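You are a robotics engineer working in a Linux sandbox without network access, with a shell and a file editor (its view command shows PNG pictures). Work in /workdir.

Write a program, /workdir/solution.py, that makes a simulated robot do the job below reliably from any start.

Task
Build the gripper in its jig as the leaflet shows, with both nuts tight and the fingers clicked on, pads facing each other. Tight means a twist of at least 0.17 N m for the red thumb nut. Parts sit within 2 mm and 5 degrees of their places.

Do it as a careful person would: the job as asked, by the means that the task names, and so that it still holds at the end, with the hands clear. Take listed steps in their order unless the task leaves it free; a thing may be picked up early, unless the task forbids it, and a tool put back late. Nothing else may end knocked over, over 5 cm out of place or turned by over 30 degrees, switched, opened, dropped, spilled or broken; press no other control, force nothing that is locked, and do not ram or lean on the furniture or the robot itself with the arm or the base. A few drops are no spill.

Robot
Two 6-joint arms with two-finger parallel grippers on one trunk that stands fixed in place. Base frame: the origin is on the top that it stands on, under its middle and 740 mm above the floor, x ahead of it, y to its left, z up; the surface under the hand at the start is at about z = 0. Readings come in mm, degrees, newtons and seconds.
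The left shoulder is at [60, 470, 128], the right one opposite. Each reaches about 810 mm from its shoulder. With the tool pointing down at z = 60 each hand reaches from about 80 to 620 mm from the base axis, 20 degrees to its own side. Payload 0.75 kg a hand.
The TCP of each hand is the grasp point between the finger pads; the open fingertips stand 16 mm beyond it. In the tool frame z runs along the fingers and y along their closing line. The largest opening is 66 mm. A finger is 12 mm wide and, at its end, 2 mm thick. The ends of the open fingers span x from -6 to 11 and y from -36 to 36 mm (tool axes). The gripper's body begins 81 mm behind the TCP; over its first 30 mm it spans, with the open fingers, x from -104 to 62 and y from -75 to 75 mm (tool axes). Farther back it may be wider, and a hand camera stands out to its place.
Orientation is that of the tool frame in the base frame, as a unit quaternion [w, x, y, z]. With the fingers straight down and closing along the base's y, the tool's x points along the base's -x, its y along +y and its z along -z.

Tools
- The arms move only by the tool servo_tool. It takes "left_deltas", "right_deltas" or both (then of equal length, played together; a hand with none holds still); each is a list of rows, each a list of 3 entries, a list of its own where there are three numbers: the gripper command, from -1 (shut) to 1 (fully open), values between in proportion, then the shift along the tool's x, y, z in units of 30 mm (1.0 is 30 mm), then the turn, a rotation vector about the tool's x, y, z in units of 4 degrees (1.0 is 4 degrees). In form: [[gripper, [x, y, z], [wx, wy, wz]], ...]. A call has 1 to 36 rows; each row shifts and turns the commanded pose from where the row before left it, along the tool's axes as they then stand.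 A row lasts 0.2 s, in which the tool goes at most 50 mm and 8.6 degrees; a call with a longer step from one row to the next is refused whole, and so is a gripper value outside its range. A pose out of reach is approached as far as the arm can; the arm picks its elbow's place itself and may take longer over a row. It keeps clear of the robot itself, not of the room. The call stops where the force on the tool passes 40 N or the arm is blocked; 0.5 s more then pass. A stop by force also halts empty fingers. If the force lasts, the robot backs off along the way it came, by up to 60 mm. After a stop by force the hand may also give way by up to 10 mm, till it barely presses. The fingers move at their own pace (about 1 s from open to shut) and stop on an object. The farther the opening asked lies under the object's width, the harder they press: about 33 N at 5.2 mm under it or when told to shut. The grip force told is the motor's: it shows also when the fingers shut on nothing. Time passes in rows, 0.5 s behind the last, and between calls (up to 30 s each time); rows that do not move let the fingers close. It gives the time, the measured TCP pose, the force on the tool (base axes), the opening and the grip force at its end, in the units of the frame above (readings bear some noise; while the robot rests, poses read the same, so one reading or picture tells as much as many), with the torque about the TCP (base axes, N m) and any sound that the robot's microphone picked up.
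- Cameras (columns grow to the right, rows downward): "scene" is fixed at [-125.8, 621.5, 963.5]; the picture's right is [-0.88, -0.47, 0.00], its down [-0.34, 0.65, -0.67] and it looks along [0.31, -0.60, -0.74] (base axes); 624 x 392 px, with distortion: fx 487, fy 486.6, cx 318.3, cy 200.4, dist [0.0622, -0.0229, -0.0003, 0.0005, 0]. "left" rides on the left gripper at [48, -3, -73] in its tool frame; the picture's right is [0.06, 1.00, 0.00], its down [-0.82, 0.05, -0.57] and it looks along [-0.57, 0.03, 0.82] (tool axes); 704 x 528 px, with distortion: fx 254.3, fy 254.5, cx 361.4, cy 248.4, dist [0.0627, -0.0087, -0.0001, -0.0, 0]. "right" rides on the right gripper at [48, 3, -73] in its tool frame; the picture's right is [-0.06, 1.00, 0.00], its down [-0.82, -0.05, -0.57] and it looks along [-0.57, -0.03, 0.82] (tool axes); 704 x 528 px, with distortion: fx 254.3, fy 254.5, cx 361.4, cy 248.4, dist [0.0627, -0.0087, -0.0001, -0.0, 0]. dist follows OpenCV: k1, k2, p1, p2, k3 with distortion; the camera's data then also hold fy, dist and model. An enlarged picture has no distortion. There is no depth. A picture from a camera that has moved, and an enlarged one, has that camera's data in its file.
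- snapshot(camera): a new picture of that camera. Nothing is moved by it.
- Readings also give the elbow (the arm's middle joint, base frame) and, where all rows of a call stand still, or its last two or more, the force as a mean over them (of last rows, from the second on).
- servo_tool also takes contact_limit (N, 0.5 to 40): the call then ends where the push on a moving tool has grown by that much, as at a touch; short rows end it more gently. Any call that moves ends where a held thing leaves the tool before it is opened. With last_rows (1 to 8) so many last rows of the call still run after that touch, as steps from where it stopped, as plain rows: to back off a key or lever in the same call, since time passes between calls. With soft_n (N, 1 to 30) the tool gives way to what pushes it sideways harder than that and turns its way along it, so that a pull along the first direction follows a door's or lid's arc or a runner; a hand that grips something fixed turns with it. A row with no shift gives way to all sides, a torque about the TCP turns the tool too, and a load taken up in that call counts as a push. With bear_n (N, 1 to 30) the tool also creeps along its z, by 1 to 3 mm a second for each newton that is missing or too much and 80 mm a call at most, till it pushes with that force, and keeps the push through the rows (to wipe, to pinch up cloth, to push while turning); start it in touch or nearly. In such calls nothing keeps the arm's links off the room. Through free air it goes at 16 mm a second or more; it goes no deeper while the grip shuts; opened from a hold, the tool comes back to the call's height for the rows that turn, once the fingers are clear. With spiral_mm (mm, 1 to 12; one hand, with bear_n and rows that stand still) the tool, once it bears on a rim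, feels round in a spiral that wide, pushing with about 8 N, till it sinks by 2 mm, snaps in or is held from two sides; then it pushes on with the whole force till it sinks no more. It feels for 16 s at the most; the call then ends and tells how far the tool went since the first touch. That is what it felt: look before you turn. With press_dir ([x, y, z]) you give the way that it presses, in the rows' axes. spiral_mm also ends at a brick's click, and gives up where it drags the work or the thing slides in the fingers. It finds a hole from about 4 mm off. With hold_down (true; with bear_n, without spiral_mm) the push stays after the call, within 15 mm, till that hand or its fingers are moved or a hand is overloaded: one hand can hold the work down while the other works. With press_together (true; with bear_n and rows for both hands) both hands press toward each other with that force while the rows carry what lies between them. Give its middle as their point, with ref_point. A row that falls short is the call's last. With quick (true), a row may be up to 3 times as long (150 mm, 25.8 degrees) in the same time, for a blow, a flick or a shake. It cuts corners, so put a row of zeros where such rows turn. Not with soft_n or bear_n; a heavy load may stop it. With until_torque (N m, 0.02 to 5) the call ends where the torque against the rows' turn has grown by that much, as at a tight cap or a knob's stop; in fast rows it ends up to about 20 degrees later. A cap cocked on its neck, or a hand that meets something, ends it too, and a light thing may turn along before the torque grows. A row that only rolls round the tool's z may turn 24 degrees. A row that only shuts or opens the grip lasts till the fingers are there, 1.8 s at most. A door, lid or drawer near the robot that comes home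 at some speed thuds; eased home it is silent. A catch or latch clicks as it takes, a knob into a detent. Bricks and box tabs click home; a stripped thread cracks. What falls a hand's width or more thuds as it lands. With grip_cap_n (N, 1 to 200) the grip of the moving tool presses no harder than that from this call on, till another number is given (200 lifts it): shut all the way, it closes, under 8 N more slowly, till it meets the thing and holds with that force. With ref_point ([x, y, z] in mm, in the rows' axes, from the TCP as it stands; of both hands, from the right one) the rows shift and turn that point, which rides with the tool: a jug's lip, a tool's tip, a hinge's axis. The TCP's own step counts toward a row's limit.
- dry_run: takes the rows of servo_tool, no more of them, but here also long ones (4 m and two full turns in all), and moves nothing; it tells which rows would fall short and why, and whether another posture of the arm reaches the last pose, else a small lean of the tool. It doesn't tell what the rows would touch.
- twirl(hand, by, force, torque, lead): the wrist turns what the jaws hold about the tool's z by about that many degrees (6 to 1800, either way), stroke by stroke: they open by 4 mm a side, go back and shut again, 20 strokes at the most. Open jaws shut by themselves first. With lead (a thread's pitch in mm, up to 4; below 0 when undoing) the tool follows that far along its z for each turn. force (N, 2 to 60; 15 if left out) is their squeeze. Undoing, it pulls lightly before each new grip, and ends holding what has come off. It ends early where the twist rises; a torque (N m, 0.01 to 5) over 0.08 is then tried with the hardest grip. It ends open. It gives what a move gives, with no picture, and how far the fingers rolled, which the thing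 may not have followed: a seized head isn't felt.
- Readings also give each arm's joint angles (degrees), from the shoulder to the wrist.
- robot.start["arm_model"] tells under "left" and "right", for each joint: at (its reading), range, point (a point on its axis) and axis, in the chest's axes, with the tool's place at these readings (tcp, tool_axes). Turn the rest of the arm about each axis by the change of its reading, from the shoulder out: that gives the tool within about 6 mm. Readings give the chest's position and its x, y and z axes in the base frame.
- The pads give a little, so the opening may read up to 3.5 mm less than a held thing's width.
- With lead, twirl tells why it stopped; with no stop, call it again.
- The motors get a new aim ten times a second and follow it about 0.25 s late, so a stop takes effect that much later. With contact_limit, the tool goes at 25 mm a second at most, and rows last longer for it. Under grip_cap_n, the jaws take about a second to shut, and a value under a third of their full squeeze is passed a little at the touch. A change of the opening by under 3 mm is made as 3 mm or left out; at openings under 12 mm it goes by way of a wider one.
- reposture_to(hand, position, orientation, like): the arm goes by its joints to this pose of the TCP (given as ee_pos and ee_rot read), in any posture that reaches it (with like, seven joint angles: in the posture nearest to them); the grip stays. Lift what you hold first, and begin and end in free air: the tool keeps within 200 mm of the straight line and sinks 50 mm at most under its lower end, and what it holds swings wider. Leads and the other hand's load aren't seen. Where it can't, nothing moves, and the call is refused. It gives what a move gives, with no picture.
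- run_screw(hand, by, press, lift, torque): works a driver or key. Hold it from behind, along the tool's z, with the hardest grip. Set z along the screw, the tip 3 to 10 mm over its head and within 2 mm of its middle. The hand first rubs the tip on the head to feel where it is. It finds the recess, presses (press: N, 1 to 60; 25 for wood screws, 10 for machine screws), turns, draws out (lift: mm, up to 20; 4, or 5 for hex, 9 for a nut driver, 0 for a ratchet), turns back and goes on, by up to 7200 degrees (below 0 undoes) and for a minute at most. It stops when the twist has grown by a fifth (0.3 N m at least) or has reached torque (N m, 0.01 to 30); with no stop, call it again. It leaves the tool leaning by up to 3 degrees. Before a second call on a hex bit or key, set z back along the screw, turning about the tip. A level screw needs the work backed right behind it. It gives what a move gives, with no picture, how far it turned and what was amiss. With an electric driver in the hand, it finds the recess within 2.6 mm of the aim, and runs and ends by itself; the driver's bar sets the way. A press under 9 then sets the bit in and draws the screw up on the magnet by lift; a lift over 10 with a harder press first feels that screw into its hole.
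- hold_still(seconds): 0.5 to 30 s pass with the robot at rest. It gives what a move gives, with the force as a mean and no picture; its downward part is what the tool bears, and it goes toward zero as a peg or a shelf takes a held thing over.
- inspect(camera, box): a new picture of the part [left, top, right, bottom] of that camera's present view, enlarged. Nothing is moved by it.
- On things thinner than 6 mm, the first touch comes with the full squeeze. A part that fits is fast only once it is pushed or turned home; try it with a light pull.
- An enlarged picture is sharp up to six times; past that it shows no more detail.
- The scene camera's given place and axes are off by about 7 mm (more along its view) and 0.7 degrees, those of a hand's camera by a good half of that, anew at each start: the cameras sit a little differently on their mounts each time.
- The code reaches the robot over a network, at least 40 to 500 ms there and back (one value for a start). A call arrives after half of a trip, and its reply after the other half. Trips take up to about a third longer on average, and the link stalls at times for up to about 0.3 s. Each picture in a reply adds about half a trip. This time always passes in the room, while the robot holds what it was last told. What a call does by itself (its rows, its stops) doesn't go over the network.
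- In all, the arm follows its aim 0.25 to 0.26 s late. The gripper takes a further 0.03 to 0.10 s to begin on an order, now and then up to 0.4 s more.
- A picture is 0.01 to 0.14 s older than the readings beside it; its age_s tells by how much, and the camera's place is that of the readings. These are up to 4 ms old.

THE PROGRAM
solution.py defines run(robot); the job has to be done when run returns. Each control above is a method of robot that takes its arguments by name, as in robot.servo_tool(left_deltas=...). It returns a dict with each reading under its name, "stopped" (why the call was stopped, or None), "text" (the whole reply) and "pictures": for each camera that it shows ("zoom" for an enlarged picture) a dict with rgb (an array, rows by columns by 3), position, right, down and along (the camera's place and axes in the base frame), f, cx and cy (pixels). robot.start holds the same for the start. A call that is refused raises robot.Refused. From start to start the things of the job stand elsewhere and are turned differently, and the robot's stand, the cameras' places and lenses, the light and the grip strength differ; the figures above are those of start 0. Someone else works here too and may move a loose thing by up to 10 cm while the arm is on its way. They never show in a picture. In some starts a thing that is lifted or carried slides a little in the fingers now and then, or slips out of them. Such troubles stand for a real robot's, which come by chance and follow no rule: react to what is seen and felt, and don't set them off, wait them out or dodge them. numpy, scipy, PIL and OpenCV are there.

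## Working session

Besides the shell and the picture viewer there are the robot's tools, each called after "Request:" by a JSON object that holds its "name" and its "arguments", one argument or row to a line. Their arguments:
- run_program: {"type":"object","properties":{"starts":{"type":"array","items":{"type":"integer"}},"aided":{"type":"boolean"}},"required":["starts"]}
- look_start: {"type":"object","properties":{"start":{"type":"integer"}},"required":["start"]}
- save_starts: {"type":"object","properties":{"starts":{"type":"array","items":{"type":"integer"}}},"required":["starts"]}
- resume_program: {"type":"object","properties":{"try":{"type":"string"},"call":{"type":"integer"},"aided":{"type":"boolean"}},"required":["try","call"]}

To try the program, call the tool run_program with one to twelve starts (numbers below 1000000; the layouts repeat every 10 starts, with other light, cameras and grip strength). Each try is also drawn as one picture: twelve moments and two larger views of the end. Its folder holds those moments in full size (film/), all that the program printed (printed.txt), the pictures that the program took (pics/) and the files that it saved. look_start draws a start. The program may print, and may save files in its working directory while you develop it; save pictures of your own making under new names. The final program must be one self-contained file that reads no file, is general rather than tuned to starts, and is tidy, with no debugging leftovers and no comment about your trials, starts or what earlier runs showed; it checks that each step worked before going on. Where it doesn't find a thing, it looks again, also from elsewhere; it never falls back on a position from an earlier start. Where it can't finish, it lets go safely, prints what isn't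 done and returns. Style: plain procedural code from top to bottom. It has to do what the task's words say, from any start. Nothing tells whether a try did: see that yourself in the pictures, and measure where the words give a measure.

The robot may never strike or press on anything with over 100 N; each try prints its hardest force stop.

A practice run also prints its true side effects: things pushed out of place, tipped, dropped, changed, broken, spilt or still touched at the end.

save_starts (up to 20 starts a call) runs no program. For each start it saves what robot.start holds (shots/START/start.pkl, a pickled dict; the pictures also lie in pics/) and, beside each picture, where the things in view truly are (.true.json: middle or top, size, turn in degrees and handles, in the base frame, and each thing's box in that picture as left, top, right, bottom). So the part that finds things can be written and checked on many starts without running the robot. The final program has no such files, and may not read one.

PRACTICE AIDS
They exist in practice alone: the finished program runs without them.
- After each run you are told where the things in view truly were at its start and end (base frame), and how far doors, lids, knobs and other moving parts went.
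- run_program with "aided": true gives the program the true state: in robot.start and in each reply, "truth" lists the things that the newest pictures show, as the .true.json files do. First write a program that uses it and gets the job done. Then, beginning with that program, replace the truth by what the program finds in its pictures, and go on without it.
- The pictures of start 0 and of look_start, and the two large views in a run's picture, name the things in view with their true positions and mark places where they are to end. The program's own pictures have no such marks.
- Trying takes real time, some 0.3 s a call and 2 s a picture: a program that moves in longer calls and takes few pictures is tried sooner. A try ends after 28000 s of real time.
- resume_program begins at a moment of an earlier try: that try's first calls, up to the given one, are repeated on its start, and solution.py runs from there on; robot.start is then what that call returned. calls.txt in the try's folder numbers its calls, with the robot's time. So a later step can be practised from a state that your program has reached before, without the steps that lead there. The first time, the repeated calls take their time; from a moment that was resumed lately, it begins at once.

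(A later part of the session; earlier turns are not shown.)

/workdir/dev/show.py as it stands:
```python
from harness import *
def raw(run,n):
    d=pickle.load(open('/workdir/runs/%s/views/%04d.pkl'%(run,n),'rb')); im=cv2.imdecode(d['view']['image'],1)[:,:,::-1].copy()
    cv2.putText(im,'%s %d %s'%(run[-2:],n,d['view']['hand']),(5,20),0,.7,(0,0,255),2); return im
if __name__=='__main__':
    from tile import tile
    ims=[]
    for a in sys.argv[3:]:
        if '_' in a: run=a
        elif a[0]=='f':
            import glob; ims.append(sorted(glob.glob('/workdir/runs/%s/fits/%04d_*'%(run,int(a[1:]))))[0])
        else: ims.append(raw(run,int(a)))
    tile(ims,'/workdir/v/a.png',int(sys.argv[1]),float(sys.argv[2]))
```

```bash
cd /workdir; grep -n "" runs/033_start11/out.txt | awk -F: '$1>0' | grep -v "see_hold -> 0" | sed -n '/CHECKPOINT pinion0/,$p' | head -12 | cut -c1-330; grep -A8 "^148 " runs/033_start11/out.txt | cut -c1-150; cd dev; python show.py 3 0.7 033_start11 148 172 190 f196 164 182
```

```text
123:330 610s CHECKPOINT pinion0 330
124:333 624s      dry: right hand would fall short: row 4, 5, 6, 7 (row 4: the arm would meet the robot's body; short by 6.0 mm and 1.0 degrees; no clear posture reaches the last pose from here)
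125:334 624s      dry: right hand would fall short: row 4, 5, 6, 7 (row 4: the arm would meet the robot's body; short by 4.0 mm and 1.0 degrees; no clear posture reaches the last pose from here)
126:335 624s      dry: right hand would fall short: row 4, 5, 6, 7 (row 4: the arm would meet the robot's body; short by 6.0 mm and 1.0 degrees; no clear posture reaches the last pose from here)
127:336 624s      dry: right hand would fall short: row 4, 5, 6, 7 (row 4: the arm would meet the robot's body; short by 4.0 mm and 1.0 degrees; no clear posture reaches the last pose from here)
128:336 624s   plan TROUBLE no way to bring the rack to its place
129:336 624s  PRINT Trying again: no way to bring the rack to its place
130:336 624s  recover 
131:336 624s  recover 
132:337 624s      dry: right hand would fall short: row 4, 5, 6, 7 (row 4: the arm would meet the robot's body; short by 6.0 mm and 1.0 degrees; no clear posture reaches the last pose from here)
133:338 624s      dry: right hand would fall short: row 4, 5, 6, 7 (row 4: the arm would meet the robot's body; short by 4.0 mm and 1.0 degrees; no clear posture reaches the last pose from here)
134:339 624s      dry: right hand would fall short: row 4, 5, 6, 7 (row 4: the arm would meet the robot's body; short by 6.0 mm and 1.0 degrees; no clear posture reaches the last pose from here)
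148 293s   measure -> q 0.85 d [-0.0, 0.3, 0.1, -0.0, 0.0, -0.0] est-truth [-0.2  2.1 -0.3] yaw 151.0 tilt 0 
155 307s   settle 7 [0.26, 0.65, 0.3, 1.58, 0.22, 0.08]
158 313s      ! servo_tool stopped in row 5 (left hand): the held thing left the tool; the commanded pose is now the measured one []
158 313s   pick TROUBLE the arm was stopped: stopped in row 5 (left hand): the held thing left the tool; the commanded pose is now the measured one
158 313s  PRINT Trying again: the arm was stopped: stopped in row 5 (left hand): the held thing left the tool; the commanded pose is now the measured 
158 313s  recover 
160 315s  recover 
164 322s  seek -> plate [53.0, 171.0, 36.0] 0.87 est-truth [-0.   2.5 -0.3] yaw 150.0 tilt 0 
164 322s  plan -> plate left grip [0.0, 0.0, 4.5, 180.0, 0.0, 0.0] w 48.0 c 1.0 lean 0/0 last True to [174.8, -48.4, 10.0, 0.0, 0.0, 89.9] 
```

View /workdir/v/a.png

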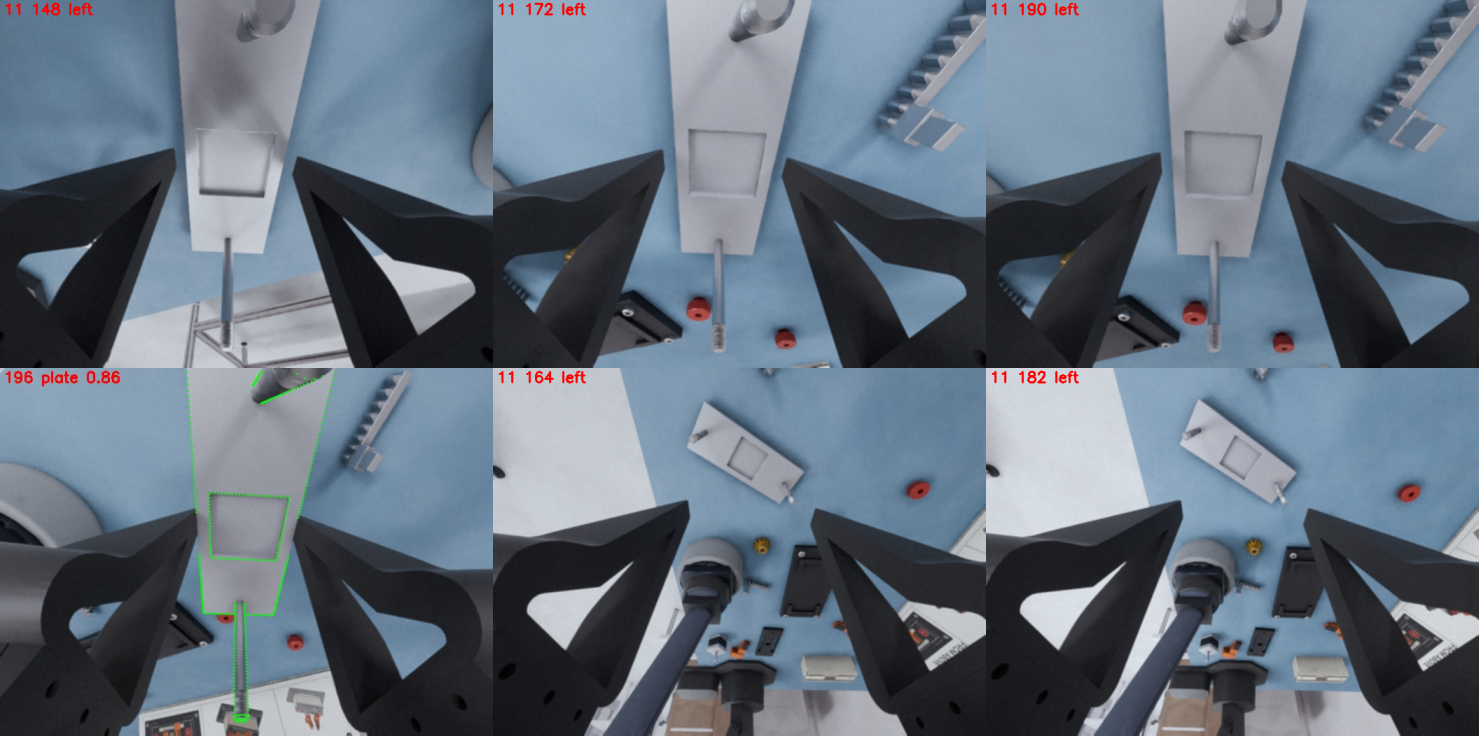

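```bash
cd /workdir; cat > dev/seg.sh <<'EOF'
#!/bin/bash
# seg.sh RUN from to [width]
awk -v a=$2 -v b=$3 '$1+0>=a && $1+0<=b' /workdir/runs/$1/out.txt | grep -v "see_hold -> 0\|roll ->" | sed 's/the commanded pose is now the measured one//; s/, /,/g' | cut -c1-${4:-160}
EOF
chmod +x dev/seg.sh; dev/seg.sh 033_start19 315 435 170 | grep -v "note_slide\|recover"; echo; dev/seg.sh 033_start19 541 560 200
```

```text
315 598s  measure -> q 0.88 d [-0.2,-0.1,-0.1,-0.1,-0.2,-0.1] est-truth [-0.8  0.   0.9] yaw 90.0 tilt 0 
315 598s  misfit -> rack off [-1.0,0.5,1.2,0.3,-0.3,-0.0] est-truth [-0.8  0.   0.9] yaw 90.0 tilt 0 
315 598s CHECKPOINT rack1 315
315 598s  plan -> cover right grip [0.0,0.0,1.4,180.0,0.0,0.0] w 48.0 c 1.3 lean 0/0 last True to [174.7,-49.5,67.0,0.0,0.0,-89.4] cpu 4
315 598s  pick 
320 614s   measure -> q 0.83 d [0.1,0.9,-0.3,0.3,-0.2,0.0] est-truth [ 0.9 -0.5 -0.4] yaw 30.0 tilt 0 
320 614s   pick TROUBLE the cover needs another grip
320 614s  PRINT Trying again: the cover needs another grip
322 619s  plan -> cover right grip [0.0,0.0,3.2,180.0,0.0,0.0] w 48.0 c 2.0 lean 0/0 last True to [174.7,-49.5,67.0,0.0,0.0,-89.4] cpu 3
322 619s  pick 
325 624s   measure -> q 0.79 d [0.0,-0.1,0.0,0.1,-0.0,0.0] est-truth [ 0.9 -0.6 -0.3] yaw 30.0 tilt 0 
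330 632s   measure -> q 0.88 d [0.5,0.6,-0.1,-0.2,0.3,0.0] est-truth [ 1.5  0.  -0.4] yaw 30.0 tilt 0 
331 635s   settle 1 [-0.25,-0.23,-0.01,-0.51,-0.49,0.21]
335 641s   see_hold -> 1.47 q 0.89 d [-0.7,-0.6,0.7,-0.0,-0.3,0.0] gap 47.4 est-truth [ 1.5 -0.4 -0. ] yaw 31.0 tilt 0 
335 641s  insert 
341 649s   anchor -> q 0.87 fix [-0.1,1.0,-1.0,-0.5,-0.1,0.0] 
344 657s   settle 2 [-0.02,0.5,4.85,0.43,0.14,0.02]
346 660s   press: short by [0.3,0.4,0.2] F [-1.0,-3.0,1.0] rel [0.18,-0.07,83.58,-0.96,0.3,-179.98]
347 662s   press: short by [0.0,-0.3,-0.9] F [4.0,12.0,-0.0] rel [-0.29,0.0,75.72,-0.18,-0.19,179.99]
348 664s   press: short by [-0.2,-0.0,-0.2] F [1.0,2.0,4.0] rel [0.02,0.14,68.53,0.19,-0.05,-179.89]
353 670s  anchor -> q 0.71 fix [-0.3,0.5,0.7,-0.6,0.2,0.0] 
354 670s  measure -> q 0.79 d [0.2,-0.1,0.9,-1.1,-0.3,0.0] est-truth [-0.4  0.5  0.9] yaw 90.0 tilt 0 
354 670s  misfit -> cover off [0.0,-0.0,2.2,0.2,-0.9,0.1] est-truth [-0.4  0.5  0.9] yaw 90.0 tilt 0 
354 670s  PRINT Trying again: the cover does not sit right
356 678s  plan -> cover right grip [0.0,0.0,1.4,0.0,180.0,0.0] w 48.0 c 1.3 lean 1/0 last True to [174.7,-49.5,67.0,0.0,0.0,90.6] cpu 11
356 678s  pick 
359 691s   measure -> q 0.77 d [0.7,-0.0,-0.4,0.1,0.3,-0.1] est-truth [0.4 0.5 0.5] yaw 90.0 tilt 0 
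364 700s   measure -> q 0.80 d [-0.0,1.0,-1.4,0.6,0.4,0.3] est-truth [ 0.4  1.4 -1. ] yaw 90.0 tilt 0 
367 707s   settle 3 [0.01,0.51,0.59,0.17,-0.43,0.1]
371 713s   see_hold -> 1.28 q 0.92 d [0.1,-0.5,0.2,0.6,0.1,-0.3] gap 47.4 est-truth [0.5 1.1 0.1] yaw 90.0 tilt 1 
371 713s  insert 
375 716s   anchor -> q 0.78 fix [0.4,0.7,-0.6,-0.5,-0.0,-0.0] 
381 729s   settle 5 [0.27,0.31,2.78,-0.07,0.19,0.03]
383 732s   press: short by [-0.1,0.5,2.3] F [-2.0,-2.0,1.0] rel [0.2,-0.15,85.72,0.31,0.65,-0.07]
384 734s   press: short by [0.3,0.6,0.5] F [4.0,11.0,-0.0] rel [0.6,-0.21,79.26,0.16,0.0,0.06]
385 735s   press: short by [-0.0,0.8,0.5] F [2.0,1.0,3.0] rel [0.82,-0.02,72.79,-0.15,-0.0,0.1]
386 737s   press: short by [-0.0,0.5,1.4] F [-1.0,1.0,5.0] rel [0.58,-0.05,67.21,-0.23,-0.25,0.13]
391 744s  anchor -> q 0.72 fix [0.4,0.4,0.8,-0.6,0.2,0.0] 
392 744s  measure -> q 0.78 d [0.3,0.0,2.1,-1.2,-0.1,-0.1] est-truth [-1.   1.1  0.8] yaw 90.0 tilt 0 
392 744s  misfit -> cover off [0.6,-0.3,2.1,-0.3,0.9,0.0] est-truth [-1.   1.1  0.8] yaw 90.0 tilt 0 
392 744s  PRINT Trying again: the cover does not sit right
394 751s  plan -> cover right grip [-0.5,0.0,1.5,-179.0,-0.0,18.8] w 48.0 c 1.3 lean 11/12 last True to [174.7,-49.5,67.0,0.0,0.0,-89.4] cpu 13
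394 751s  pick 
397 766s   measure -> q 0.81 d [0.5,-0.7,-0.7,0.4,0.5,-0.0] est-truth [-0.5  0.5  0.1] yaw 90.0 tilt 0 
402 775s   measure -> q 0.83 d [-0.1,0.1,-0.3,0.2,0.2,0.1] est-truth [-0.6  0.5 -0.1] yaw 90.0 tilt 0 
409 789s   settle 7 [0.55,1.65,-0.07,0.14,-0.03,-0.0]
413 795s   see_hold -> 1.66 q 0.92 d [0.1,0.5,-0.6,0.8,0.0,-0.0] gap 47.4 est-truth [ 0.4  0.4 -0.8] yaw 90.0 tilt 1 
413 795s  insert 
417 798s   anchor -> q 0.84 fix [0.1,1.0,-0.6,-0.7,-0.2,-0.1] 
425 815s   settle 7 [0.11,1.18,3.66,0.25,-0.01,-0.12]
427 818s   press: short by [0.1,-0.1,0.6] F [-0.0,-2.0,1.0] rel [0.41,0.03,83.97,1.1,-0.31,179.96]
428 819s   press: short by [-0.2,-0.4,-0.3] F [3.0,11.0,-1.0] rel [-0.38,0.22,76.65,0.04,0.19,-180.0]
429 821s   press: short by [-0.7,-0.4,0.2] F [2.0,2.0,3.0] rel [-0.33,0.65,69.88,0.17,-0.19,-179.83]
434 828s  anchor -> q 0.70 fix [0.8,0.5,0.7,-0.6,0.1,-0.0] 
435 828s  measure -> q 0.81 d [0.3,0.7,-1.9,0.1,-0.1,-0.1] est-truth [-0.8  1.7 -0.4] yaw 90.0 tilt 0 
435 828s  misfit -> cover off [-0.3,-0.4,0.8,0.4,0.0,0.0] est-truth [-0.8  1.7 -0.4] yaw 90.0 tilt 0 
435 828s CHECKPOINT cover0 435
435 828s  plan -> nut right grip [0.0,0.0,7.0,180.0,0.0,0.0] w 22.0 c 1.1 lean 0/0 last True to [174.1,3.5,74.5,-0.0,-0.0,-149.4] 
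435 828s  pick 

541 1060s  measure -> q 0.90 d [0.2,-0.6,0.0,0.6,-0.4,-0.0] est-truth [-0.7 -0.2 -0.5] yaw 71.0 tilt 0 
541 1060s  misfit -> nut off [0.1,0.7,0.0,-0.3,0.6,-0.0] est-truth [-0.7 -0.2 -0.5] yaw 71.0 tilt 0 
541 1060s CHECKPOINT nut0 541
542 1060s      dry: right hand would fall short: row 5,6,7 (row 5: the arm would meet the robot's body; short by 12.0 mm and 0.0 degrees; no clear posture reaches the last pose from here; it does with
543 1060s      dry: right hand would fall short: row 5,6,7 (row 5: the arm would meet the robot's body; short by 12.0 mm and 0.0 degrees; no clear posture reaches the last pose from here; it does with
544 1060s      dry: right hand would fall short: row 7 (row 7: the arm would meet the robot's body; short by 19.0 mm and 0.0 degrees; no clear posture reaches the last pose from here; it does with the
545 1060s      dry: right hand would fall short: row 7 (row 7: the arm would meet the robot's body; short by 19.0 mm and 0.0 degrees; no clear posture reaches the last pose from here; it does with the
546 1060s      dry: right hand would fall short: row 5,6,7 (row 5: the arm would meet the robot's body; short by 20.0 mm and 0.0 degrees; no clear posture reaches the last pose from here; it does with
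547 1060s      dry: right hand would fall short: row 5,6,7 (row 5: the arm would meet the robot's body; short by 20.0 mm and 0.0 degrees; no clear posture reaches the last pose from here; it does with
548 1060s      dry: right hand would fall short: row 4,5,6,7 (row 4: the arm would meet the robot's body; short by 4.0 mm and 1.0 degrees; no clear posture reaches the last pose from here; it does wit
549 1060s      dry: right hand would fall short: row 4,5,6,7 (row 4: the arm would meet the robot's body; short by 4.0 mm and 1.0 degrees; no clear posture reaches the last pose from here; it does wit
550 1060s  plan -> nut right grip [0.0,0.0,7.0,180.0,0.0,0.0] w 22.0 c 1.1 lean 0/0 last True to [175.3,-102.5,74.5,-0.0,-0.0,-149.4] 
550 1060s  pick 
553 1076s   measure -> q 0.86 d [0.0,0.9,-0.8,-0.1,0.1,-1.4] est-truth [ 3.   0.5 -0.8] yaw 113.0 tilt 0 
557 1083s      ! servo_tool None ["right hand out of reach,approached as far as the arm can: row 4 (row 4: the arm would meet the robot's body; short by 6.0 mm and 0.0 degrees)"]
558 1084s   pick TROUBLE the arm fell short
558 1084s  PRINT Trying again: the arm fell short
558 1084s  recover 
558 1084s  recover 
```

```bash
cd /workdir; dev/seg.sh 033_start15 455 482 190;  cd dev; python show.py 3 0.7 033_start15 f461 f466 f474 033_start19 f354 f392 f435
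```

```text
455 758s  measure -> q 0.94 d [0.2,-0.1,-0.1,-0.1,-0.4,-0.1] est-truth [ 3.9 -0.2 -0.6] yaw 1.0 tilt 0 
455 758s  misfit -> nut off [-0.0,0.2,-0.1,0.4,0.1,-0.1] est-truth [ 3.9 -0.2 -0.6] yaw 1.0 tilt 0 
455 758s CHECKPOINT nut0 455
458 768s  plan -> nut left grip [0.0,0.0,7.0,180.0,0.0,0.0] w 22.0 c 1.1 lean 0/0 last True to [79.6,-53.1,74.5,0.0,0.0,30.4] 
458 768s  pick 
461 771s   measure -> q 0.91 d [0.3,-1.5,-1.9,0.1,0.1,-0.6] est-truth [ 2.3  0.5 -1.9] yaw -179.0 tilt 0 
466 778s   measure -> q 0.36 d [1.7,1.5,-0.1,-0.0,0.0,-0.0] est-truth [  3. -57.  -2.] yaw 180.0 tilt 0 
466 778s   pick TROUBLE the nut has shifted
466 778s  PRINT Trying again: the nut has shifted
466 778s  recover 
469 783s  recover 
470 783s  plan -> nut left grip [0.0,0.0,7.0,0.0,180.0,0.0] w 22.0 c 1.1 lean 0/0 last True to [79.6,-53.1,74.5,-0.0,-0.0,-149.6] 
470 783s  pick 
474 787s   measure -> q 0.28 d [8.1,3.7,-0.1,-0.0,0.0,-0.0] est-truth [  9.4 -54.8  -2. ] yaw 180.0 tilt 0 
474 787s   pick TROUBLE the nut is not where it was
474 787s  PRINT Trying again: the nut is not where it was
474 787s  recover 
476 790s  recover 
479 792s  seek -> nut [268.0,222.0,7.0] 0.80 est-truth [2.2 1.  0. ] yaw 180.0 tilt 0 
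480 792s  plan -> nut left grip [0.0,0.0,3.0,180.0,0.0,0.0] w 22.0 c 1.0 lean 0/0 last True to [79.6,-53.1,74.5,0.0,0.0,0.4] 
480 792s  pick 
```

View /workdir/v/a.png

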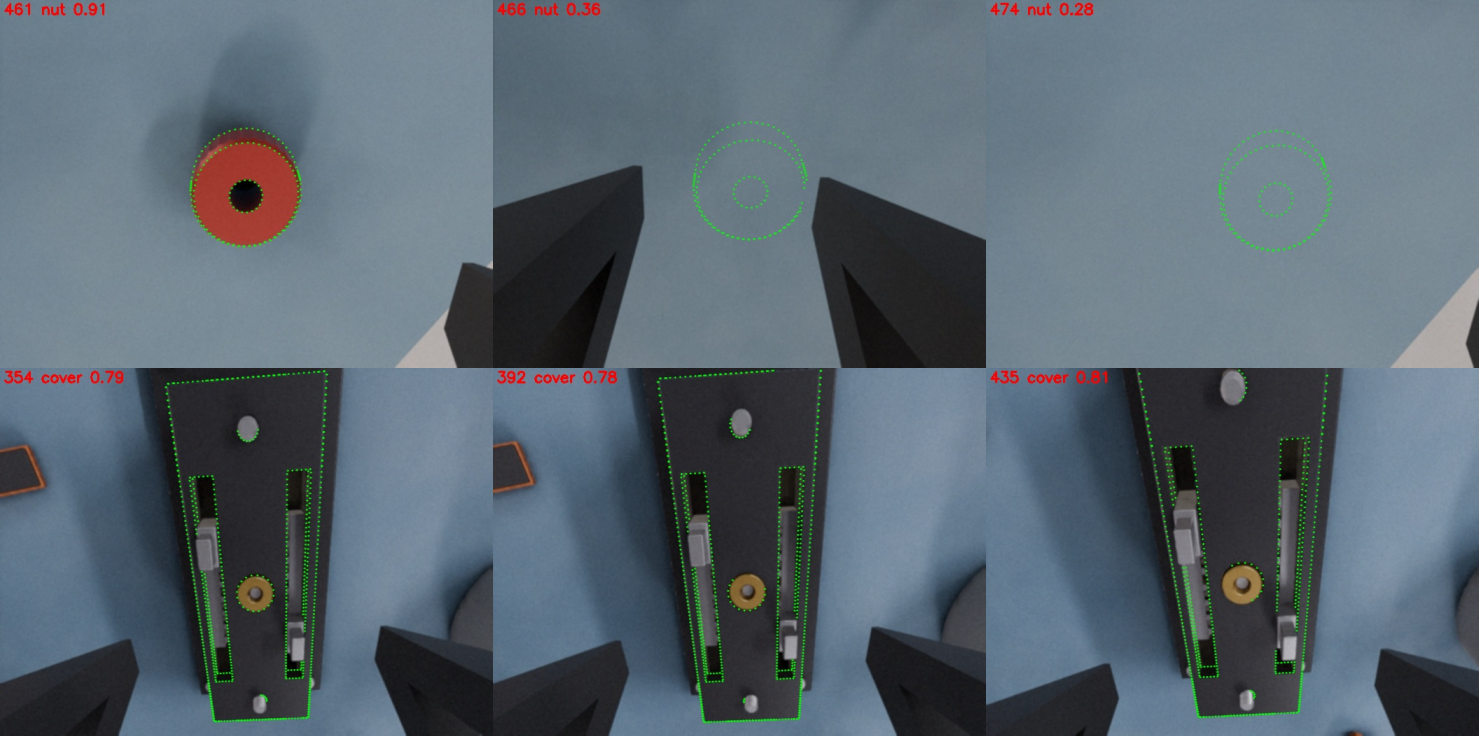

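```bash
cd /workdir; ls; ls dev dev/src; wc -l dev/src/*.py; cat dev/src/a_frames.py dev/src/b_shapes.py
```

```text
dev
pics
runs
shots
solution.py
start0
v
dev:
__pycache__
big.pkl
build.py
c1.py
c2.py
c3.py
c4.py
c5.py
c6.py
c7.py
cal0.pkl
cal1.pkl
cal2.pkl
cal3.pkl
cal4.pkl
cal5.pkl
cal7.pkl
cal8.pkl
cal9.pkl
core.py
dv.py
e1.py
e10.py
e11.py
e2.py
e3.py
e4.py
e5.py
e6.py
e7.py
e8.py
e9.py
ed.py
harness.py
jig0.pkl
jig1.pkl
jig2.pkl
jig3.pkl
jig4.pkl
jig5.pkl
jig7.pkl
jig8.pkl
jig9.pkl
o.sh
o1
o2
pfit.py
qstat.py
seg.sh
shapes.py
sheet.py
show.py
smalla.pkl
smallb.pkl
src
stub_full.py
t1.py
t10.py
t11.py
t12.py
t13.py
t14.py
t15.py
t16.py
t2.py
t3.py
t4.py
t5.py
t6.py
t7.py
t8.py
t9.py
tile.py
vis.py
xlib.py

dev/src:
a_frames.py
b_shapes.py
c_vision.py
d_arm.py
e_look.py
f_find.py
g_move.py
h_plan.py
i_survey.py
j_handle.py
j_nuts.py
j_ofingers.py
k_run.py
   73 dev/src/a_frames.py
  161 dev/src/b_shapes.py
  146 dev/src/c_vision.py
   97 dev/src/d_arm.py
   80 dev/src/e_look.py
  169 dev/src/f_find.py
  214 dev/src/g_move.py
  176 dev/src/h_plan.py
  135 dev/src/i_survey.py
  267 dev/src/j_handle.py
   84 dev/src/j_nuts.py
   44 dev/src/j_ofingers.py
  121 dev/src/k_run.py
 1767 total
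"""Builds the small gripper in its jig.

The hand cameras first calibrate both arms on the jig and survey the bench. Each part is then
found, gripped, measured in the hand, lined up over its place, lowered and checked.
Lengths are in mm and angles in degrees; poses are 4 x 4 matrices.
"""
import functools
import itertools
import re

import cv2
import numpy as np
from numpy.linalg import inv, norm
from scipy.optimize import least_squares
from scipy.spatial import ConvexHull
from scipy.spatial.transform import Rotation


class Trouble(Exception):
    """A step did not work out."""


# ---------------------------------------------------------------- poses

def frame(p=(0, 0, 0), R=np.eye(3)):
    T = np.zeros(np.broadcast_shapes(np.shape(p)[:-1], np.shape(R)[:-2]) + (4, 4))
    T[..., :3, :3], T[..., :3, 3], T[..., 3, 3] = R, p, 1
    return T


def shift(x, y, z):
    return frame((x, y, z))


def spin(axis, degrees):
    i, j = {'x': (1, 2), 'y': (2, 0), 'z': (0, 1)}[axis]
    c, s = np.cos(np.radians(degrees)), np.sin(np.radians(degrees))
    T = np.zeros(np.shape(c) + (4, 4)) + np.eye(4)
    T[..., i, i], T[..., j, j], T[..., j, i], T[..., i, j] = c, c, s, -s
    return T


def twist(v):
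    """The pose given by a shift and a rotation vector."""
    v = np.array(v, float)
    return frame(v[..., :3], Rotation.from_rotvec(v[..., 3:], degrees=True).as_matrix())


def untwist(T):
    return np.concatenate([T[..., :3, 3], Rotation.from_matrix(T[..., :3, :3]).as_rotvec(degrees=True)], -1)


def carry(T, points):
    return np.asarray(points, float) @ T[..., :3, :3].swapaxes(-1, -2) + T[..., None, :3, 3]


def place_of(T):
    return T[..., :3, 3]


def gap_between(A, B):
    """The shift and turn from A to B, along the outer frame's axes."""
    return untwist(frame(place_of(B) - place_of(A), B[..., :3, :3] @ A[..., :3, :3].swapaxes(-1, -2)))


def raised(T, height):
    return frame(np.multiply.outer(height, (0, 0, 1))) @ T


SAME = np.eye(4)
DOWN = spin('y', 180)
BOTH = (1, -1)


# ---------------------------------------------------------------- shapes

def box(x0, x1, y0, y1, z0, z1):
    return np.array(list(itertools.product((x0, x1), (y0, y1), (z0, z1))), float)


def disc(x, y, r, z, n=20):
    a = np.arange(n) * 2 * np.pi / n
    return np.c_[x + r * np.cos(a), y + r * np.sin(a), np.full(n, z)]


def turned(x, y, *profile):
    return np.vstack([disc(x, y, r, z) for r, z in profile])


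def square(half, z):
    return np.array([(-half, -half, z), (half, -half, z), (half, half, z), (-half, half, z)])


def rounded(half, r, z0, z1):
    arc = disc(half - r, half - r, r, 0, 16)[:5]
    return np.vstack([arc * [sx, sy, 0] + [0, 0, z] for sx in BOTH for sy in BOTH for z in (z0, z1)])


def mirrored(points, axis):
    flip = np.where(np.arange(3) == axis, -1, 1)
    return np.vstack([points, np.multiply(points, flip)]).astype(float)


def depth_in(m, points):
    """How far points lie outside a model (below zero: inside)."""
    return np.maximum.reduceat(points @ m['planes'][:, :3].T + m['planes'][:, 3], m['first'], axis=-1).min(-1)


def model(solids, rims=(), step=1.5):
    """Convex solids and the rims of holes, as face planes and as samples along the edges."""
    planes, rows = [], []

    def sample(a, b, n1, n2, rim):
        length = norm(b - a)
        n = max(1, int(length / step))
        rows.extend((*(a + t * (b - a)), *((b - a) / length), *n1, *n2, length / n, rim)
                    for t in (np.arange(n) + .5) / n)

    for points in solids:
        hull = ConvexHull(points)
        planes.append(np.unique(hull.equations.round(4) + 0.0, axis=0))
        normals = hull.equations[:, :3]
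        for (i, k), j in np.ndenumerate(hull.neighbors):
            if j > i and normals[i] @ normals[j] < .9999:
                sample(*points[np.delete(hull.simplices[i], k)], normals[i], normals[j], 0)
    for points, side in rims:
        for a, b in zip(points, np.roll(points, 1, 0)):
            sample(a, b, (0, 0, side), (0, 0, side), 1)
    corners = np.vstack(solids)
    m = dict(solids=solids, rims=rims, planes=np.vstack(planes), first=np.cumsum([0] + [len(p) for p in planes[:-1]]),
             corners=corners, low=corners.min(0), high=corners.max(0))
    P, D, n1, n2, length, rim = np.split(np.array(rows), [3, 6, 9, 12, 13], axis=1)
    rim, smooth = rim[:, 0] > 0, (n1 * n2).sum(1) > .85
    a, b, c = (depth_in(m, P + .1 * d) < 0 for d in (n1 - n2, n2 - n1, n1 + n2))
    keep = rim | ~c & (smooth | ~(a | b))
    m.update(P=P[keep], D=D[keep], n1=n1[keep], n2=n2[keep], length=length[keep, 0], crease=(rim | ~smooth)[keep])
    return m


def joined(members):
    """One model made of several, each at its own pose."""
    return model([carry(T, solid) for m, T in members for solid in m['solids']],
                 [(carry(T, points), side) for m, T in members for points, side in m['rims']], 2)


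def skin(solids, step):
    """Points spread over the faces of convex solids."""
    points = []
    for solid in solids:
        for a, b, c in solid[ConvexHull(solid).simplices]:
            n = int(max(norm(a - b), norm(b - c), norm(c - a)) / step) + 1
            points += [(a * i + b * j + c * (n - i - j)) / n for i in range(n + 1) for j in range(n + 1 - i)]
    points = np.vstack(list(solids) + [points])
    spread = points[np.unique(np.round(points / step), axis=0, return_index=True)[1]]
    return np.unique(np.vstack([spread] + [s for s in solids if len(s) < 20]), axis=0)


def jig_shape():
    solids = [box(-92, 92, -42, 42, 0, 9)]
    for s in BOTH:
        solids.append(box(s * 65.5, s * 73.1, -25.5, 25.5, 8, 14.6))
        for u in BOTH:
            solids += [box(s * 45, s * 73.1, u * 24.5, u * 32.1, 8, 14.6), turned(s * 83, u * 32, (5, 8), (5, 14.2))]
    return model(solids, step=2.5)


def plate_shape():
    studs = [turned(s * 53, 0, (2.9, 11), (2.9, 71), (2, 72)) for s in BOTH]
    return model([box(-65, 65, -24, 24, 0, 12.5)] + studs, [(square(17.8, 12.5), 1)])


def motor_shape():
    return model([rounded(17.5, 2.8, 0, 7), rounded(16.9, 2.8, 6, 27), rounded(17.5, 2.8, 26, 33),
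                  turned(0, 0, (3, 32), (3, 54.1), (2.1, 55))])


def body_shape():
    walls = [box(-65, 65, s * 20.4, s * 24, 33, 44.5) for s in BOTH]
    islands = [box(s * 16, s * 65, -10, 10, 33, 44.5) for s in BOTH]
    holes = [(disc(s * 53, 0, 3.3, 44.5), 1) for s in BOTH] + [(disc(0, 0, 5, 34), 1)]
    return model([box(-65, 65, -24, 24, 0, 34)] + walls + islands, holes)


def pinion_shape():
    tooth = mirrored([(9.1, 1.14, 0), (13.6, .59, 0), (9.1, 1.14, 8.7), (13.6, .59, 8.7), (9.1, .8, 10),
                      (12.9, .4, 10)], 1)
    teeth = [carry(spin('z', 30 * k), tooth) for k in range(12)]
    return model([turned(0, 0, (9.7, 0), (9.7, 10)), turned(0, 0, (6.7, 9), (6.7, 20))] + teeth,
                 [(disc(0, 0, 3.3, 20), 1)], step=1)


def rack_shape():
    tooth = mirrored([(2.6, -.4, 0), (.7, -4.7, 0), (2.6, -.4, 8.1), (.7, -4.7, 8.1), (1.2, -.4, 9.6),
                      (.4, -3.7, 9.6)], 0)
    teeth = [tooth + [(k - 3.5) * 6.283, 0, 0] for k in range(8)]
    return model([box(-25.8, 27, -.7, 5, 0, 9.6), box(13, 27, -1.9, 5, 9.59, 20.5), box(15, 25, -1, 4, 19, 32)]
                 + teeth, step=1)


def cover_shape():
    rails = [box(-65, 65, s * 20.5, s * 24, 0, 7.5) for s in BOTH]
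    ends = [box(s * 41, s * 65, -24, 24, 0, 7.5) for s in BOTH]
    holes = [(disc(x, 0, r, z), side) for x, r in ((-53, 3.3), (0, 7.5), (53, 3.3)) for z, side in ((7.5, 1), (0, -1))]
    return model([box(-65, 65, -12.5, 12.5, 0, 7.5)] + rails + ends, holes)


def nut_shape():
    return model([turned(0, 0, (6.5, 0), (6.5, 7)), turned(0, 0, (11.05, 6), (11.05, 13), (10.45, 14))],
                 [(disc(0, 0, 3.3, 14), 1), (disc(0, 0, 3.3, 0), -1)], step=1)


def finger_shape():
    blade = mirrored([(-6.7, 9, 15), (9, 9, 15), (-1.4, 9, 58), (-6.7, 9, 58)], 1)
    socket = np.array([(-5.2, 13.65, 0), (5.2, 13.65, 0), (5.2, 19.4, 0), (-5.2, 19.4, 0)])
    return model([box(-9, 9, -9, 23.5, 0, 16), blade, box(-9.7, -5.7, -8, 8, 33, 57)], [(socket, -1)], step=1)


SHAPES = dict(jig=jig_shape(), plate=plate_shape(), motor=motor_shape(), body=body_shape(), pinion=pinion_shape(),
              rack=rack_shape(), cover=cover_shape(), nut=nut_shape(), finger=finger_shape())
SKINS = {kind: skin(m['solids'], 7) for kind, m in SHAPES.items()}

JAW = [np.array([(5, 0, 16.5), (-5, 0, 16.5), (5, 1.8, 16.5), (-5, 1.8, 16.5), (16.5, 6, -36), (17.5, 22, -36),
                 (-27, 8, -55), (-27, 26, -55), (16.5, 8.5, -62), (16.5, 26, -62), (-24, 9, -62), (-24, 26, -62)]),
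       np.array([(x, y, z) for x, z in ((16, -37), (22, -43), (22, -50), (19, -64), (10, -64)) for y in (8, 27)], float),
       box(-22, 20, 8, 30, -82, -62)]
JAWS = {s: model([solid * [1, s, 1] for solid in JAW], step=50) for s in BOTH}
JAW_POINTS = np.vstack([skin(JAW[:1], 5), skin(JAW[1:], 10)])
PALM_POINTS = skin([box(-20, 20, -69, 69, -105, -81), box(-25, 25, -28, 28, -215, -105), box(20, 62, -10, 10, -90, -70),
                    box(-104, -55, -22, 22, -130, -86), box(-55, -20, -14, 14, -135, -105)], 14)
PADDING = np.r_[np.tile(np.where(JAW_POINTS[:, 2] < -30, 2, 0), 2), np.full(len(PALM_POINTS), 6)]
MAST = model([turned(0, 0, (50.5, 0), (50.5, 45)), box(-31, 31, -31, 31, 40, 62), turned(0, 0, (30, 60), (30, 90)),
              box(-24, 22, -25, 25, 88, 115), np.vstack([disc(-5, 0, 18, 100), disc(-140, 0, 18, 600)])], step=50)
ARM_FOOT = model([turned(0, 0, (102, 0), (102, 25)), turned(0, 0, (68, 20), (68, 150))], step=50)
FIXED = [(MAST, SAME)] + [(ARM_FOOT, shift(60, 470 * s, 0)) for s in BOTH]
```

```bash
cd /workdir; cat dev/src/c_vision.py dev/src/d_arm.py
```

```text
# ---------------------------------------------------------------- fitting models to pictures

def pixel(view, points):
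    """Where points given in the camera's frame lie in the picture."""
    return points[..., :2] / points[..., 2:] * view['f'] + view['centre']


def hidden(points, m, T, grow):
    """Which points (camera frame) lie behind the model that stands at T (camera frame)."""
    back, planes = inv(T), m['planes']
    here = carry(back, points) @ planes[:, :3].T + planes[:, 3] - grow
    eye = planes[:, :3] @ place_of(back) + planes[:, 3] - grow
    with np.errstate(all='ignore'):
        t = here / (here - eye)
    enter = np.maximum.reduceat(np.where(here > 0, np.where(eye > 0, 2, t), 0), m['first'], axis=1)
    leave = np.minimum.reduceat(np.where((here <= 0) & (eye > 0), t, 1), m['first'], axis=1)
    return (enter < leave).any(1)


def in_sight(view, points, others):
    """Which points (camera frame) are inside the picture and behind none of the others."""
    u = pixel(view, points)
    seen = (points[:, 2] > 5) & (u > 3).all(1) & (u < view['size'] - 4).all(1)
    back = inv(view['T'])
    for m, T, grow in others:
        if seen.any():
            seen[seen] = ~hidden(points[seen], m, back @ T, grow)
    return seen


def outline(view, m, T, others):
    """The edge samples that show with the model at T."""
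    local = inv(view['T']) @ T
    ray = place_of(inv(local)) - m['P']
    front1, front2 = (ray * m['n1']).sum(1) > 0, (ray * m['n2']).sum(1) > 0
    i = np.flatnonzero((front1 != front2) | m['crease'] & front1)
    return i[in_sight(view, carry(local, m['P'][i]), [(m, T, -.06), *others])]


def nearest_edges(view, points, directions, reach):
    """For each sample: the nearest strong edge across it, its normal, its weight and the pixels per mm."""
    u = pixel(view, points)
    along = pixel(view, points + .1 * directions) - u
    scale = norm(along, axis=1) + 1e-9
    along /= scale[:, None]
    normal = np.c_[-along[:, 1], along[:, 0]]
    steps = np.arange(-np.ceil(reach) - 2, np.ceil(reach) + 3)
    profile = 0
    for k in (-1.5, 0, 1.5):
        at = (u[:, None] + normal[:, None] * steps[:, None] + k * along[:, None]).astype(np.float32)
        profile = profile + cv2.remap(view['image'], at, None, cv2.INTER_LINEAR, borderMode=cv2.BORDER_REPLICATE) / 3
    slope = norm(profile[:, 2:] - profile[:, :-2], axis=2) / 2
    a, b, c = slope[:, :-2], slope[:, 1:-1], slope[:, 2:]
    peak = (b > a) & (b >= c)
    offset = steps[2:-2] + np.where(peak, .5 * (a - c) / np.minimum(a - 2 * b + c, -1e-9), 0)
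    contrast = np.where(peak, b / (profile[:, 2:-2].mean(2) + 25), 0)
    contrast[contrast < .008] = 0
    best = np.arange(len(u)), (contrast / (contrast + .04) * np.exp(-.5 * (offset / reach / .6) ** 2)).argmax(1)
    return u + normal * offset[best][:, None], normal, contrast[best] / (contrast[best] + .03), scale * 10


def fit(view, m, T, others, doubt, reaches=(12, 8, 5, 3, 2), prior=None, axes=SAME):
    """Pulls a model onto the picture's edges. doubt is how far off the prior pose may be, along and about the
    axes. Gives the pose, the share of its edges that were found, and how firmly they hold it."""
    prior = T if prior is None else prior
    give = np.kron(np.eye(2), axes[:3, :3]) / doubt
    back, stiffness = inv(view['T']), give @ give.T
    grain = max(1, view['f'] / norm(carry(back @ T, m['P']), axis=1).mean() / 3)  # the models are good to 1/3 mm
    for n, reach in enumerate(np.multiply(reaches, grain)):
        if n % 2 == 0:
            i = outline(view, m, T, others)
            if len(i) < 12:
                return T, 0, np.zeros((6, 6))
        local = back @ T
        found, normal, weight, scale = nearest_edges(view, carry(local, m['P'][i]), m['D'][i] @ local[:3, :3].T, reach)
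        share, spread = np.minimum(m['length'][i] * scale / 5, 1), reach / 4
        for _ in range(4):
            P = carry(back @ T, m['P'][i])
            miss = ((found - pixel(view, P)) * normal).sum(1)
            G = np.c_[normal, -(normal * P[:, :2]).sum(1) / P[:, 2]] * view['f'] / P[:, 2:] @ back[:3, :3]
            J = np.c_[G, np.radians(np.cross(m['P'][i] @ T[:3, :3].T, G))]
            W = weight * share / (1 + (miss / spread) ** 2) ** 2 / spread ** 2 / 4
            firm = J.T @ (J * W[:, None])
            step = twist(np.linalg.solve(firm + stiffness, J.T @ (W * miss) + stiffness @ gap_between(T, prior)))
            T = frame(place_of(T) + place_of(step), step[:3, :3] @ T[:3, :3])
    return T, (share * np.minimum(weight / .4, 1) * np.exp(-.5 * (miss / grain) ** 2)).sum() / share.sum(), firm


def fit_well(view, m, T, others, doubt, prior=None, axes=SAME, tries=6, good=.85):
    """The best of several fits begun around T."""
    prior = T if prior is None else prior
    scatter = np.random.default_rng(0)
    best = fit(view, m, T, others, doubt, prior=prior, axes=axes)
    for _ in range(tries):
        if best[1] >= good:
            break
        step = twist(np.kron(np.eye(2), axes[:3, :3]) @ (scatter.normal(size=6) * np.minimum(doubt, 2)))
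        start = frame(place_of(best[0]) + place_of(step), step[:3, :3] @ best[0][:3, :3])
        best = max(best, fit(view, m, start, others, doubt, prior=prior, axes=axes), key=lambda result: result[1])
    return best


def edge_maps(view, scale):
    """Edge strength in eight directions, in the picture shrunk by scale."""
    if scale not in view['edges']:
        image = np.log(cv2.resize(view['image'], None, fx=scale, fy=scale, interpolation=cv2.INTER_AREA) + 25)
        gx, gy = cv2.Sobel(image, -1, 1, 0) / 8, cv2.Sobel(image, -1, 0, 1) / 8
        maps = np.array([norm(gx * float(np.cos(a)) + gy * float(np.sin(a)), axis=2) for a in np.arange(8) * np.pi / 8])
        maps = np.maximum(maps - .8 * np.roll(maps, 4, 0), 0)
        maps /= maps + .03
        view['edges'][scale] = np.array([cv2.GaussianBlur(g, (0, 0), .8) - .7 * cv2.blur(g, (11, 11)) for g in maps])
    return view['edges'][scale]


def grid(span, step, axes=np.eye(3)[:2]):
    ticks = np.arange(-round(span / step), round(span / step) + 1) * step
    return np.stack(np.meshgrid(*[ticks] * len(axes)), -1).reshape(-1, len(axes)) @ axes


def search(view, m, poses, offsets, step, others):
    """Tries each pose at each offset; gives the score and the best place of each pose, the best first."""
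    back, results = inv(view['T']), []
    scale = 2 ** min(0, np.round(2 * np.log2(1.5 * (back @ poses[0])[2, 3] / step / view['f'])) / 2)
    maps = edge_maps(view, scale)
    for T in poses:
        i = outline(view, m, T, others)
        if len(i) < 12:
            continue
        P = carry(back @ T, m['P'][i])
        along = pixel(view, P + .1 * m['D'][i] @ (back @ T)[:3, :3].T) - pixel(view, P)
        run = np.cumsum(norm(along, axis=1) * m['length'][i])
        j = np.searchsorted(run, (np.arange(150) + .5) / 150 * run[-1])
        way = np.round(np.arctan2(along[j, 1], along[j, 0]) / np.pi * 8 + 4).astype(int) % 8
        u = np.floor((pixel(view, P[j] + (offsets @ back[:3, :3].T)[:, None]) + .5) * scale).astype(int)
        inside = (u >= 0).all(2) & (u < maps.shape[:0:-1]).all(2)
        u[~inside] = 0
        scores = (maps[way, u[..., 1], u[..., 0]] * inside).mean(1)
        results.append((scores.max(), frame(offsets[scores.argmax()]) @ T))
    return sorted(results, key=lambda result: -result[0])


def yawed(T, degrees):
    """T turned about the upright through its origin."""
    return frame(place_of(T), (spin('z', degrees) @ T)[..., :3, :3])


# ---------------------------------------------------------------- the arms

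SIDES = {'left': 1, 'right': -1}
JOINT_AXES = 'zyyzyz'
JOINT_RANGE = np.array([(-150, 150), (-80, 76), (17, 160), (-115, 115), (14, 121), (-169, 169)])
FRICTION = np.array([.16, .95, .42, .13, .18, .22])  # how far each joint trails its aim
SCATTER = np.array([.08, .12, .18, .11, .14, .1])  # and by how much it misses a step
STIFFNESS = np.array([5, 9, 4.5, .9, .9, .18])  # N m for a degree
# What is calibrated for each arm: joint offsets, joint sag, the camera's mount, the arm's foot.
FLAW_SIZE = np.array([1.2, .7, .7, 2, 1.5, 1.5] + [.001, .08, .08, .08, .08, .001] + [3, 3, 3, .4, .4, .4] + [.7] * 3)

robot = None
arms = {}
world = {}


def new_arm(hand):
    points = np.array(robot.start['arm_model'][hand]['point'])
    shoulder, elbow, wrist = points[[1, 3, 5]]
    tcp = np.array(robot.start['arm_model'][hand]['tcp'])
    picture = robot.start['pictures'][hand]
    arm = dict(hand=hand, side=SIDES[hand], shoulder=shoulder + [0, 0, robot.start['chest position'][2]],
               links=(0, 0, norm(elbow - shoulder), norm(wrist - elbow), 0, norm(tcp - wrist)),
               lens={key: picture[key] for key in ('f', 'cx', 'cy', 'dist')}, size=np.array(picture['rgb'].shape[1::-1]),
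               flaws=np.zeros(len(FLAW_SIZE)), skew=np.zeros(3), fix=SAME, grip=1, held=None, busy=False)
    take_readings(arm, robot.start)
    arm['mount'] = inv(arm['reading']) @ camera_frame(picture)
    arm['aim'] = arm['q']
    return arm


def camera_frame(picture):
    axes = np.c_[picture['right'], picture['down'], picture['along']]
    return frame(picture['position'], Rotation.from_matrix(axes).as_matrix())


def take_readings(arm, reply):
    hand = arm['hand']
    arm['reading'] = frame(reply[hand + '_ee_pos'], Rotation.from_quat(np.roll(reply[hand + '_ee_rot'], -1)).as_matrix())
    arm['q'] = solve(arm, frame(arm['skew']) @ arm['reading'])
    arm['gap'] = reply[hand + '_finger_gap']


def chain(arm, q):
    """The frames of the six joints; the last is the tool's."""
    frames = [frame(arm['shoulder'])]
    for j, (axis, length) in enumerate(zip(JOINT_AXES, arm['links'])):
        frames.append(frames[-1] @ shift(0, 0, length) @ spin(axis, q[..., j]))
    return frames[1:]


def solve(arm, T):
    """The joint angles for a tool pose, elbow up."""
    _, _, upper, fore, _, tool = arm['links']
    x, y, z = np.moveaxis(place_of(T) - tool * T[..., :3, 2] - arm['shoulder'], -1, 0)
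    elbow = np.arccos(np.clip((x * x + y * y + z * z - upper ** 2 - fore ** 2) / (2 * upper * fore), -1, 1))
    waist = np.arctan2(y, x)
    shoulder = np.arctan2(np.hypot(x, y), z) - np.arctan2(fore * np.sin(elbow), upper + fore * np.cos(elbow))
    R = spin('y', -np.degrees(shoulder + elbow)) @ spin('z', -np.degrees(waist)) @ T
    return np.degrees(np.stack([waist, shoulder, elbow, np.arctan2(R[..., 1, 2], R[..., 0, 2]),
                                np.arccos(np.clip(R[..., 2, 2], -1, 1)), np.arctan2(R[..., 2, 1], -R[..., 2, 0])], -1))


def jacobian(arm, q, point):
    """How a point riding on the tool (tool frame) shifts and turns for a degree of each joint."""
    frames = chain(arm, q)
    axes = np.stack([T[..., :3, 'xyz'.index(axis)] for T, axis in zip(frames, JOINT_AXES)], -2)
    levers = carry(frames[-1], [point]) - np.stack([place_of(T) for T in frames], -2)
    return np.concatenate([np.radians(np.cross(axes, levers)), axes], -1).swapaxes(-1, -2)


def bend(arm, q):
    """By how much the joints truly stand off their readings."""
    return arm['flaws'][:6] - arm['flaws'][6:12] * np.degrees(jacobian(arm, q, (-10, 0, -120))[..., 2, :]) / 100


def tool_at(arm, q=None):
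    """The true pose of the tool at these joint readings."""
    q = arm['q'] if q is None else q
    return arm['fix'] @ frame(arm['flaws'][18:]) @ chain(arm, q + bend(arm, q))[-1]


def camera_mount(arm):
    return arm['mount'] @ twist(arm['flaws'][12:18])


def joints_for(arm, T):
    """The joint readings at which the tool truly has this pose."""
    q = solve(arm, frame(-arm['flaws'][18:]) @ inv(arm['fix']) @ T)
    return q - bend(arm, q)


def in_reach(arm, T):
    q = joints_for(arm, T)
    return ((q > JOINT_RANGE[:, 0]) & (q < JOINT_RANGE[:, 1])).all(-1)
```

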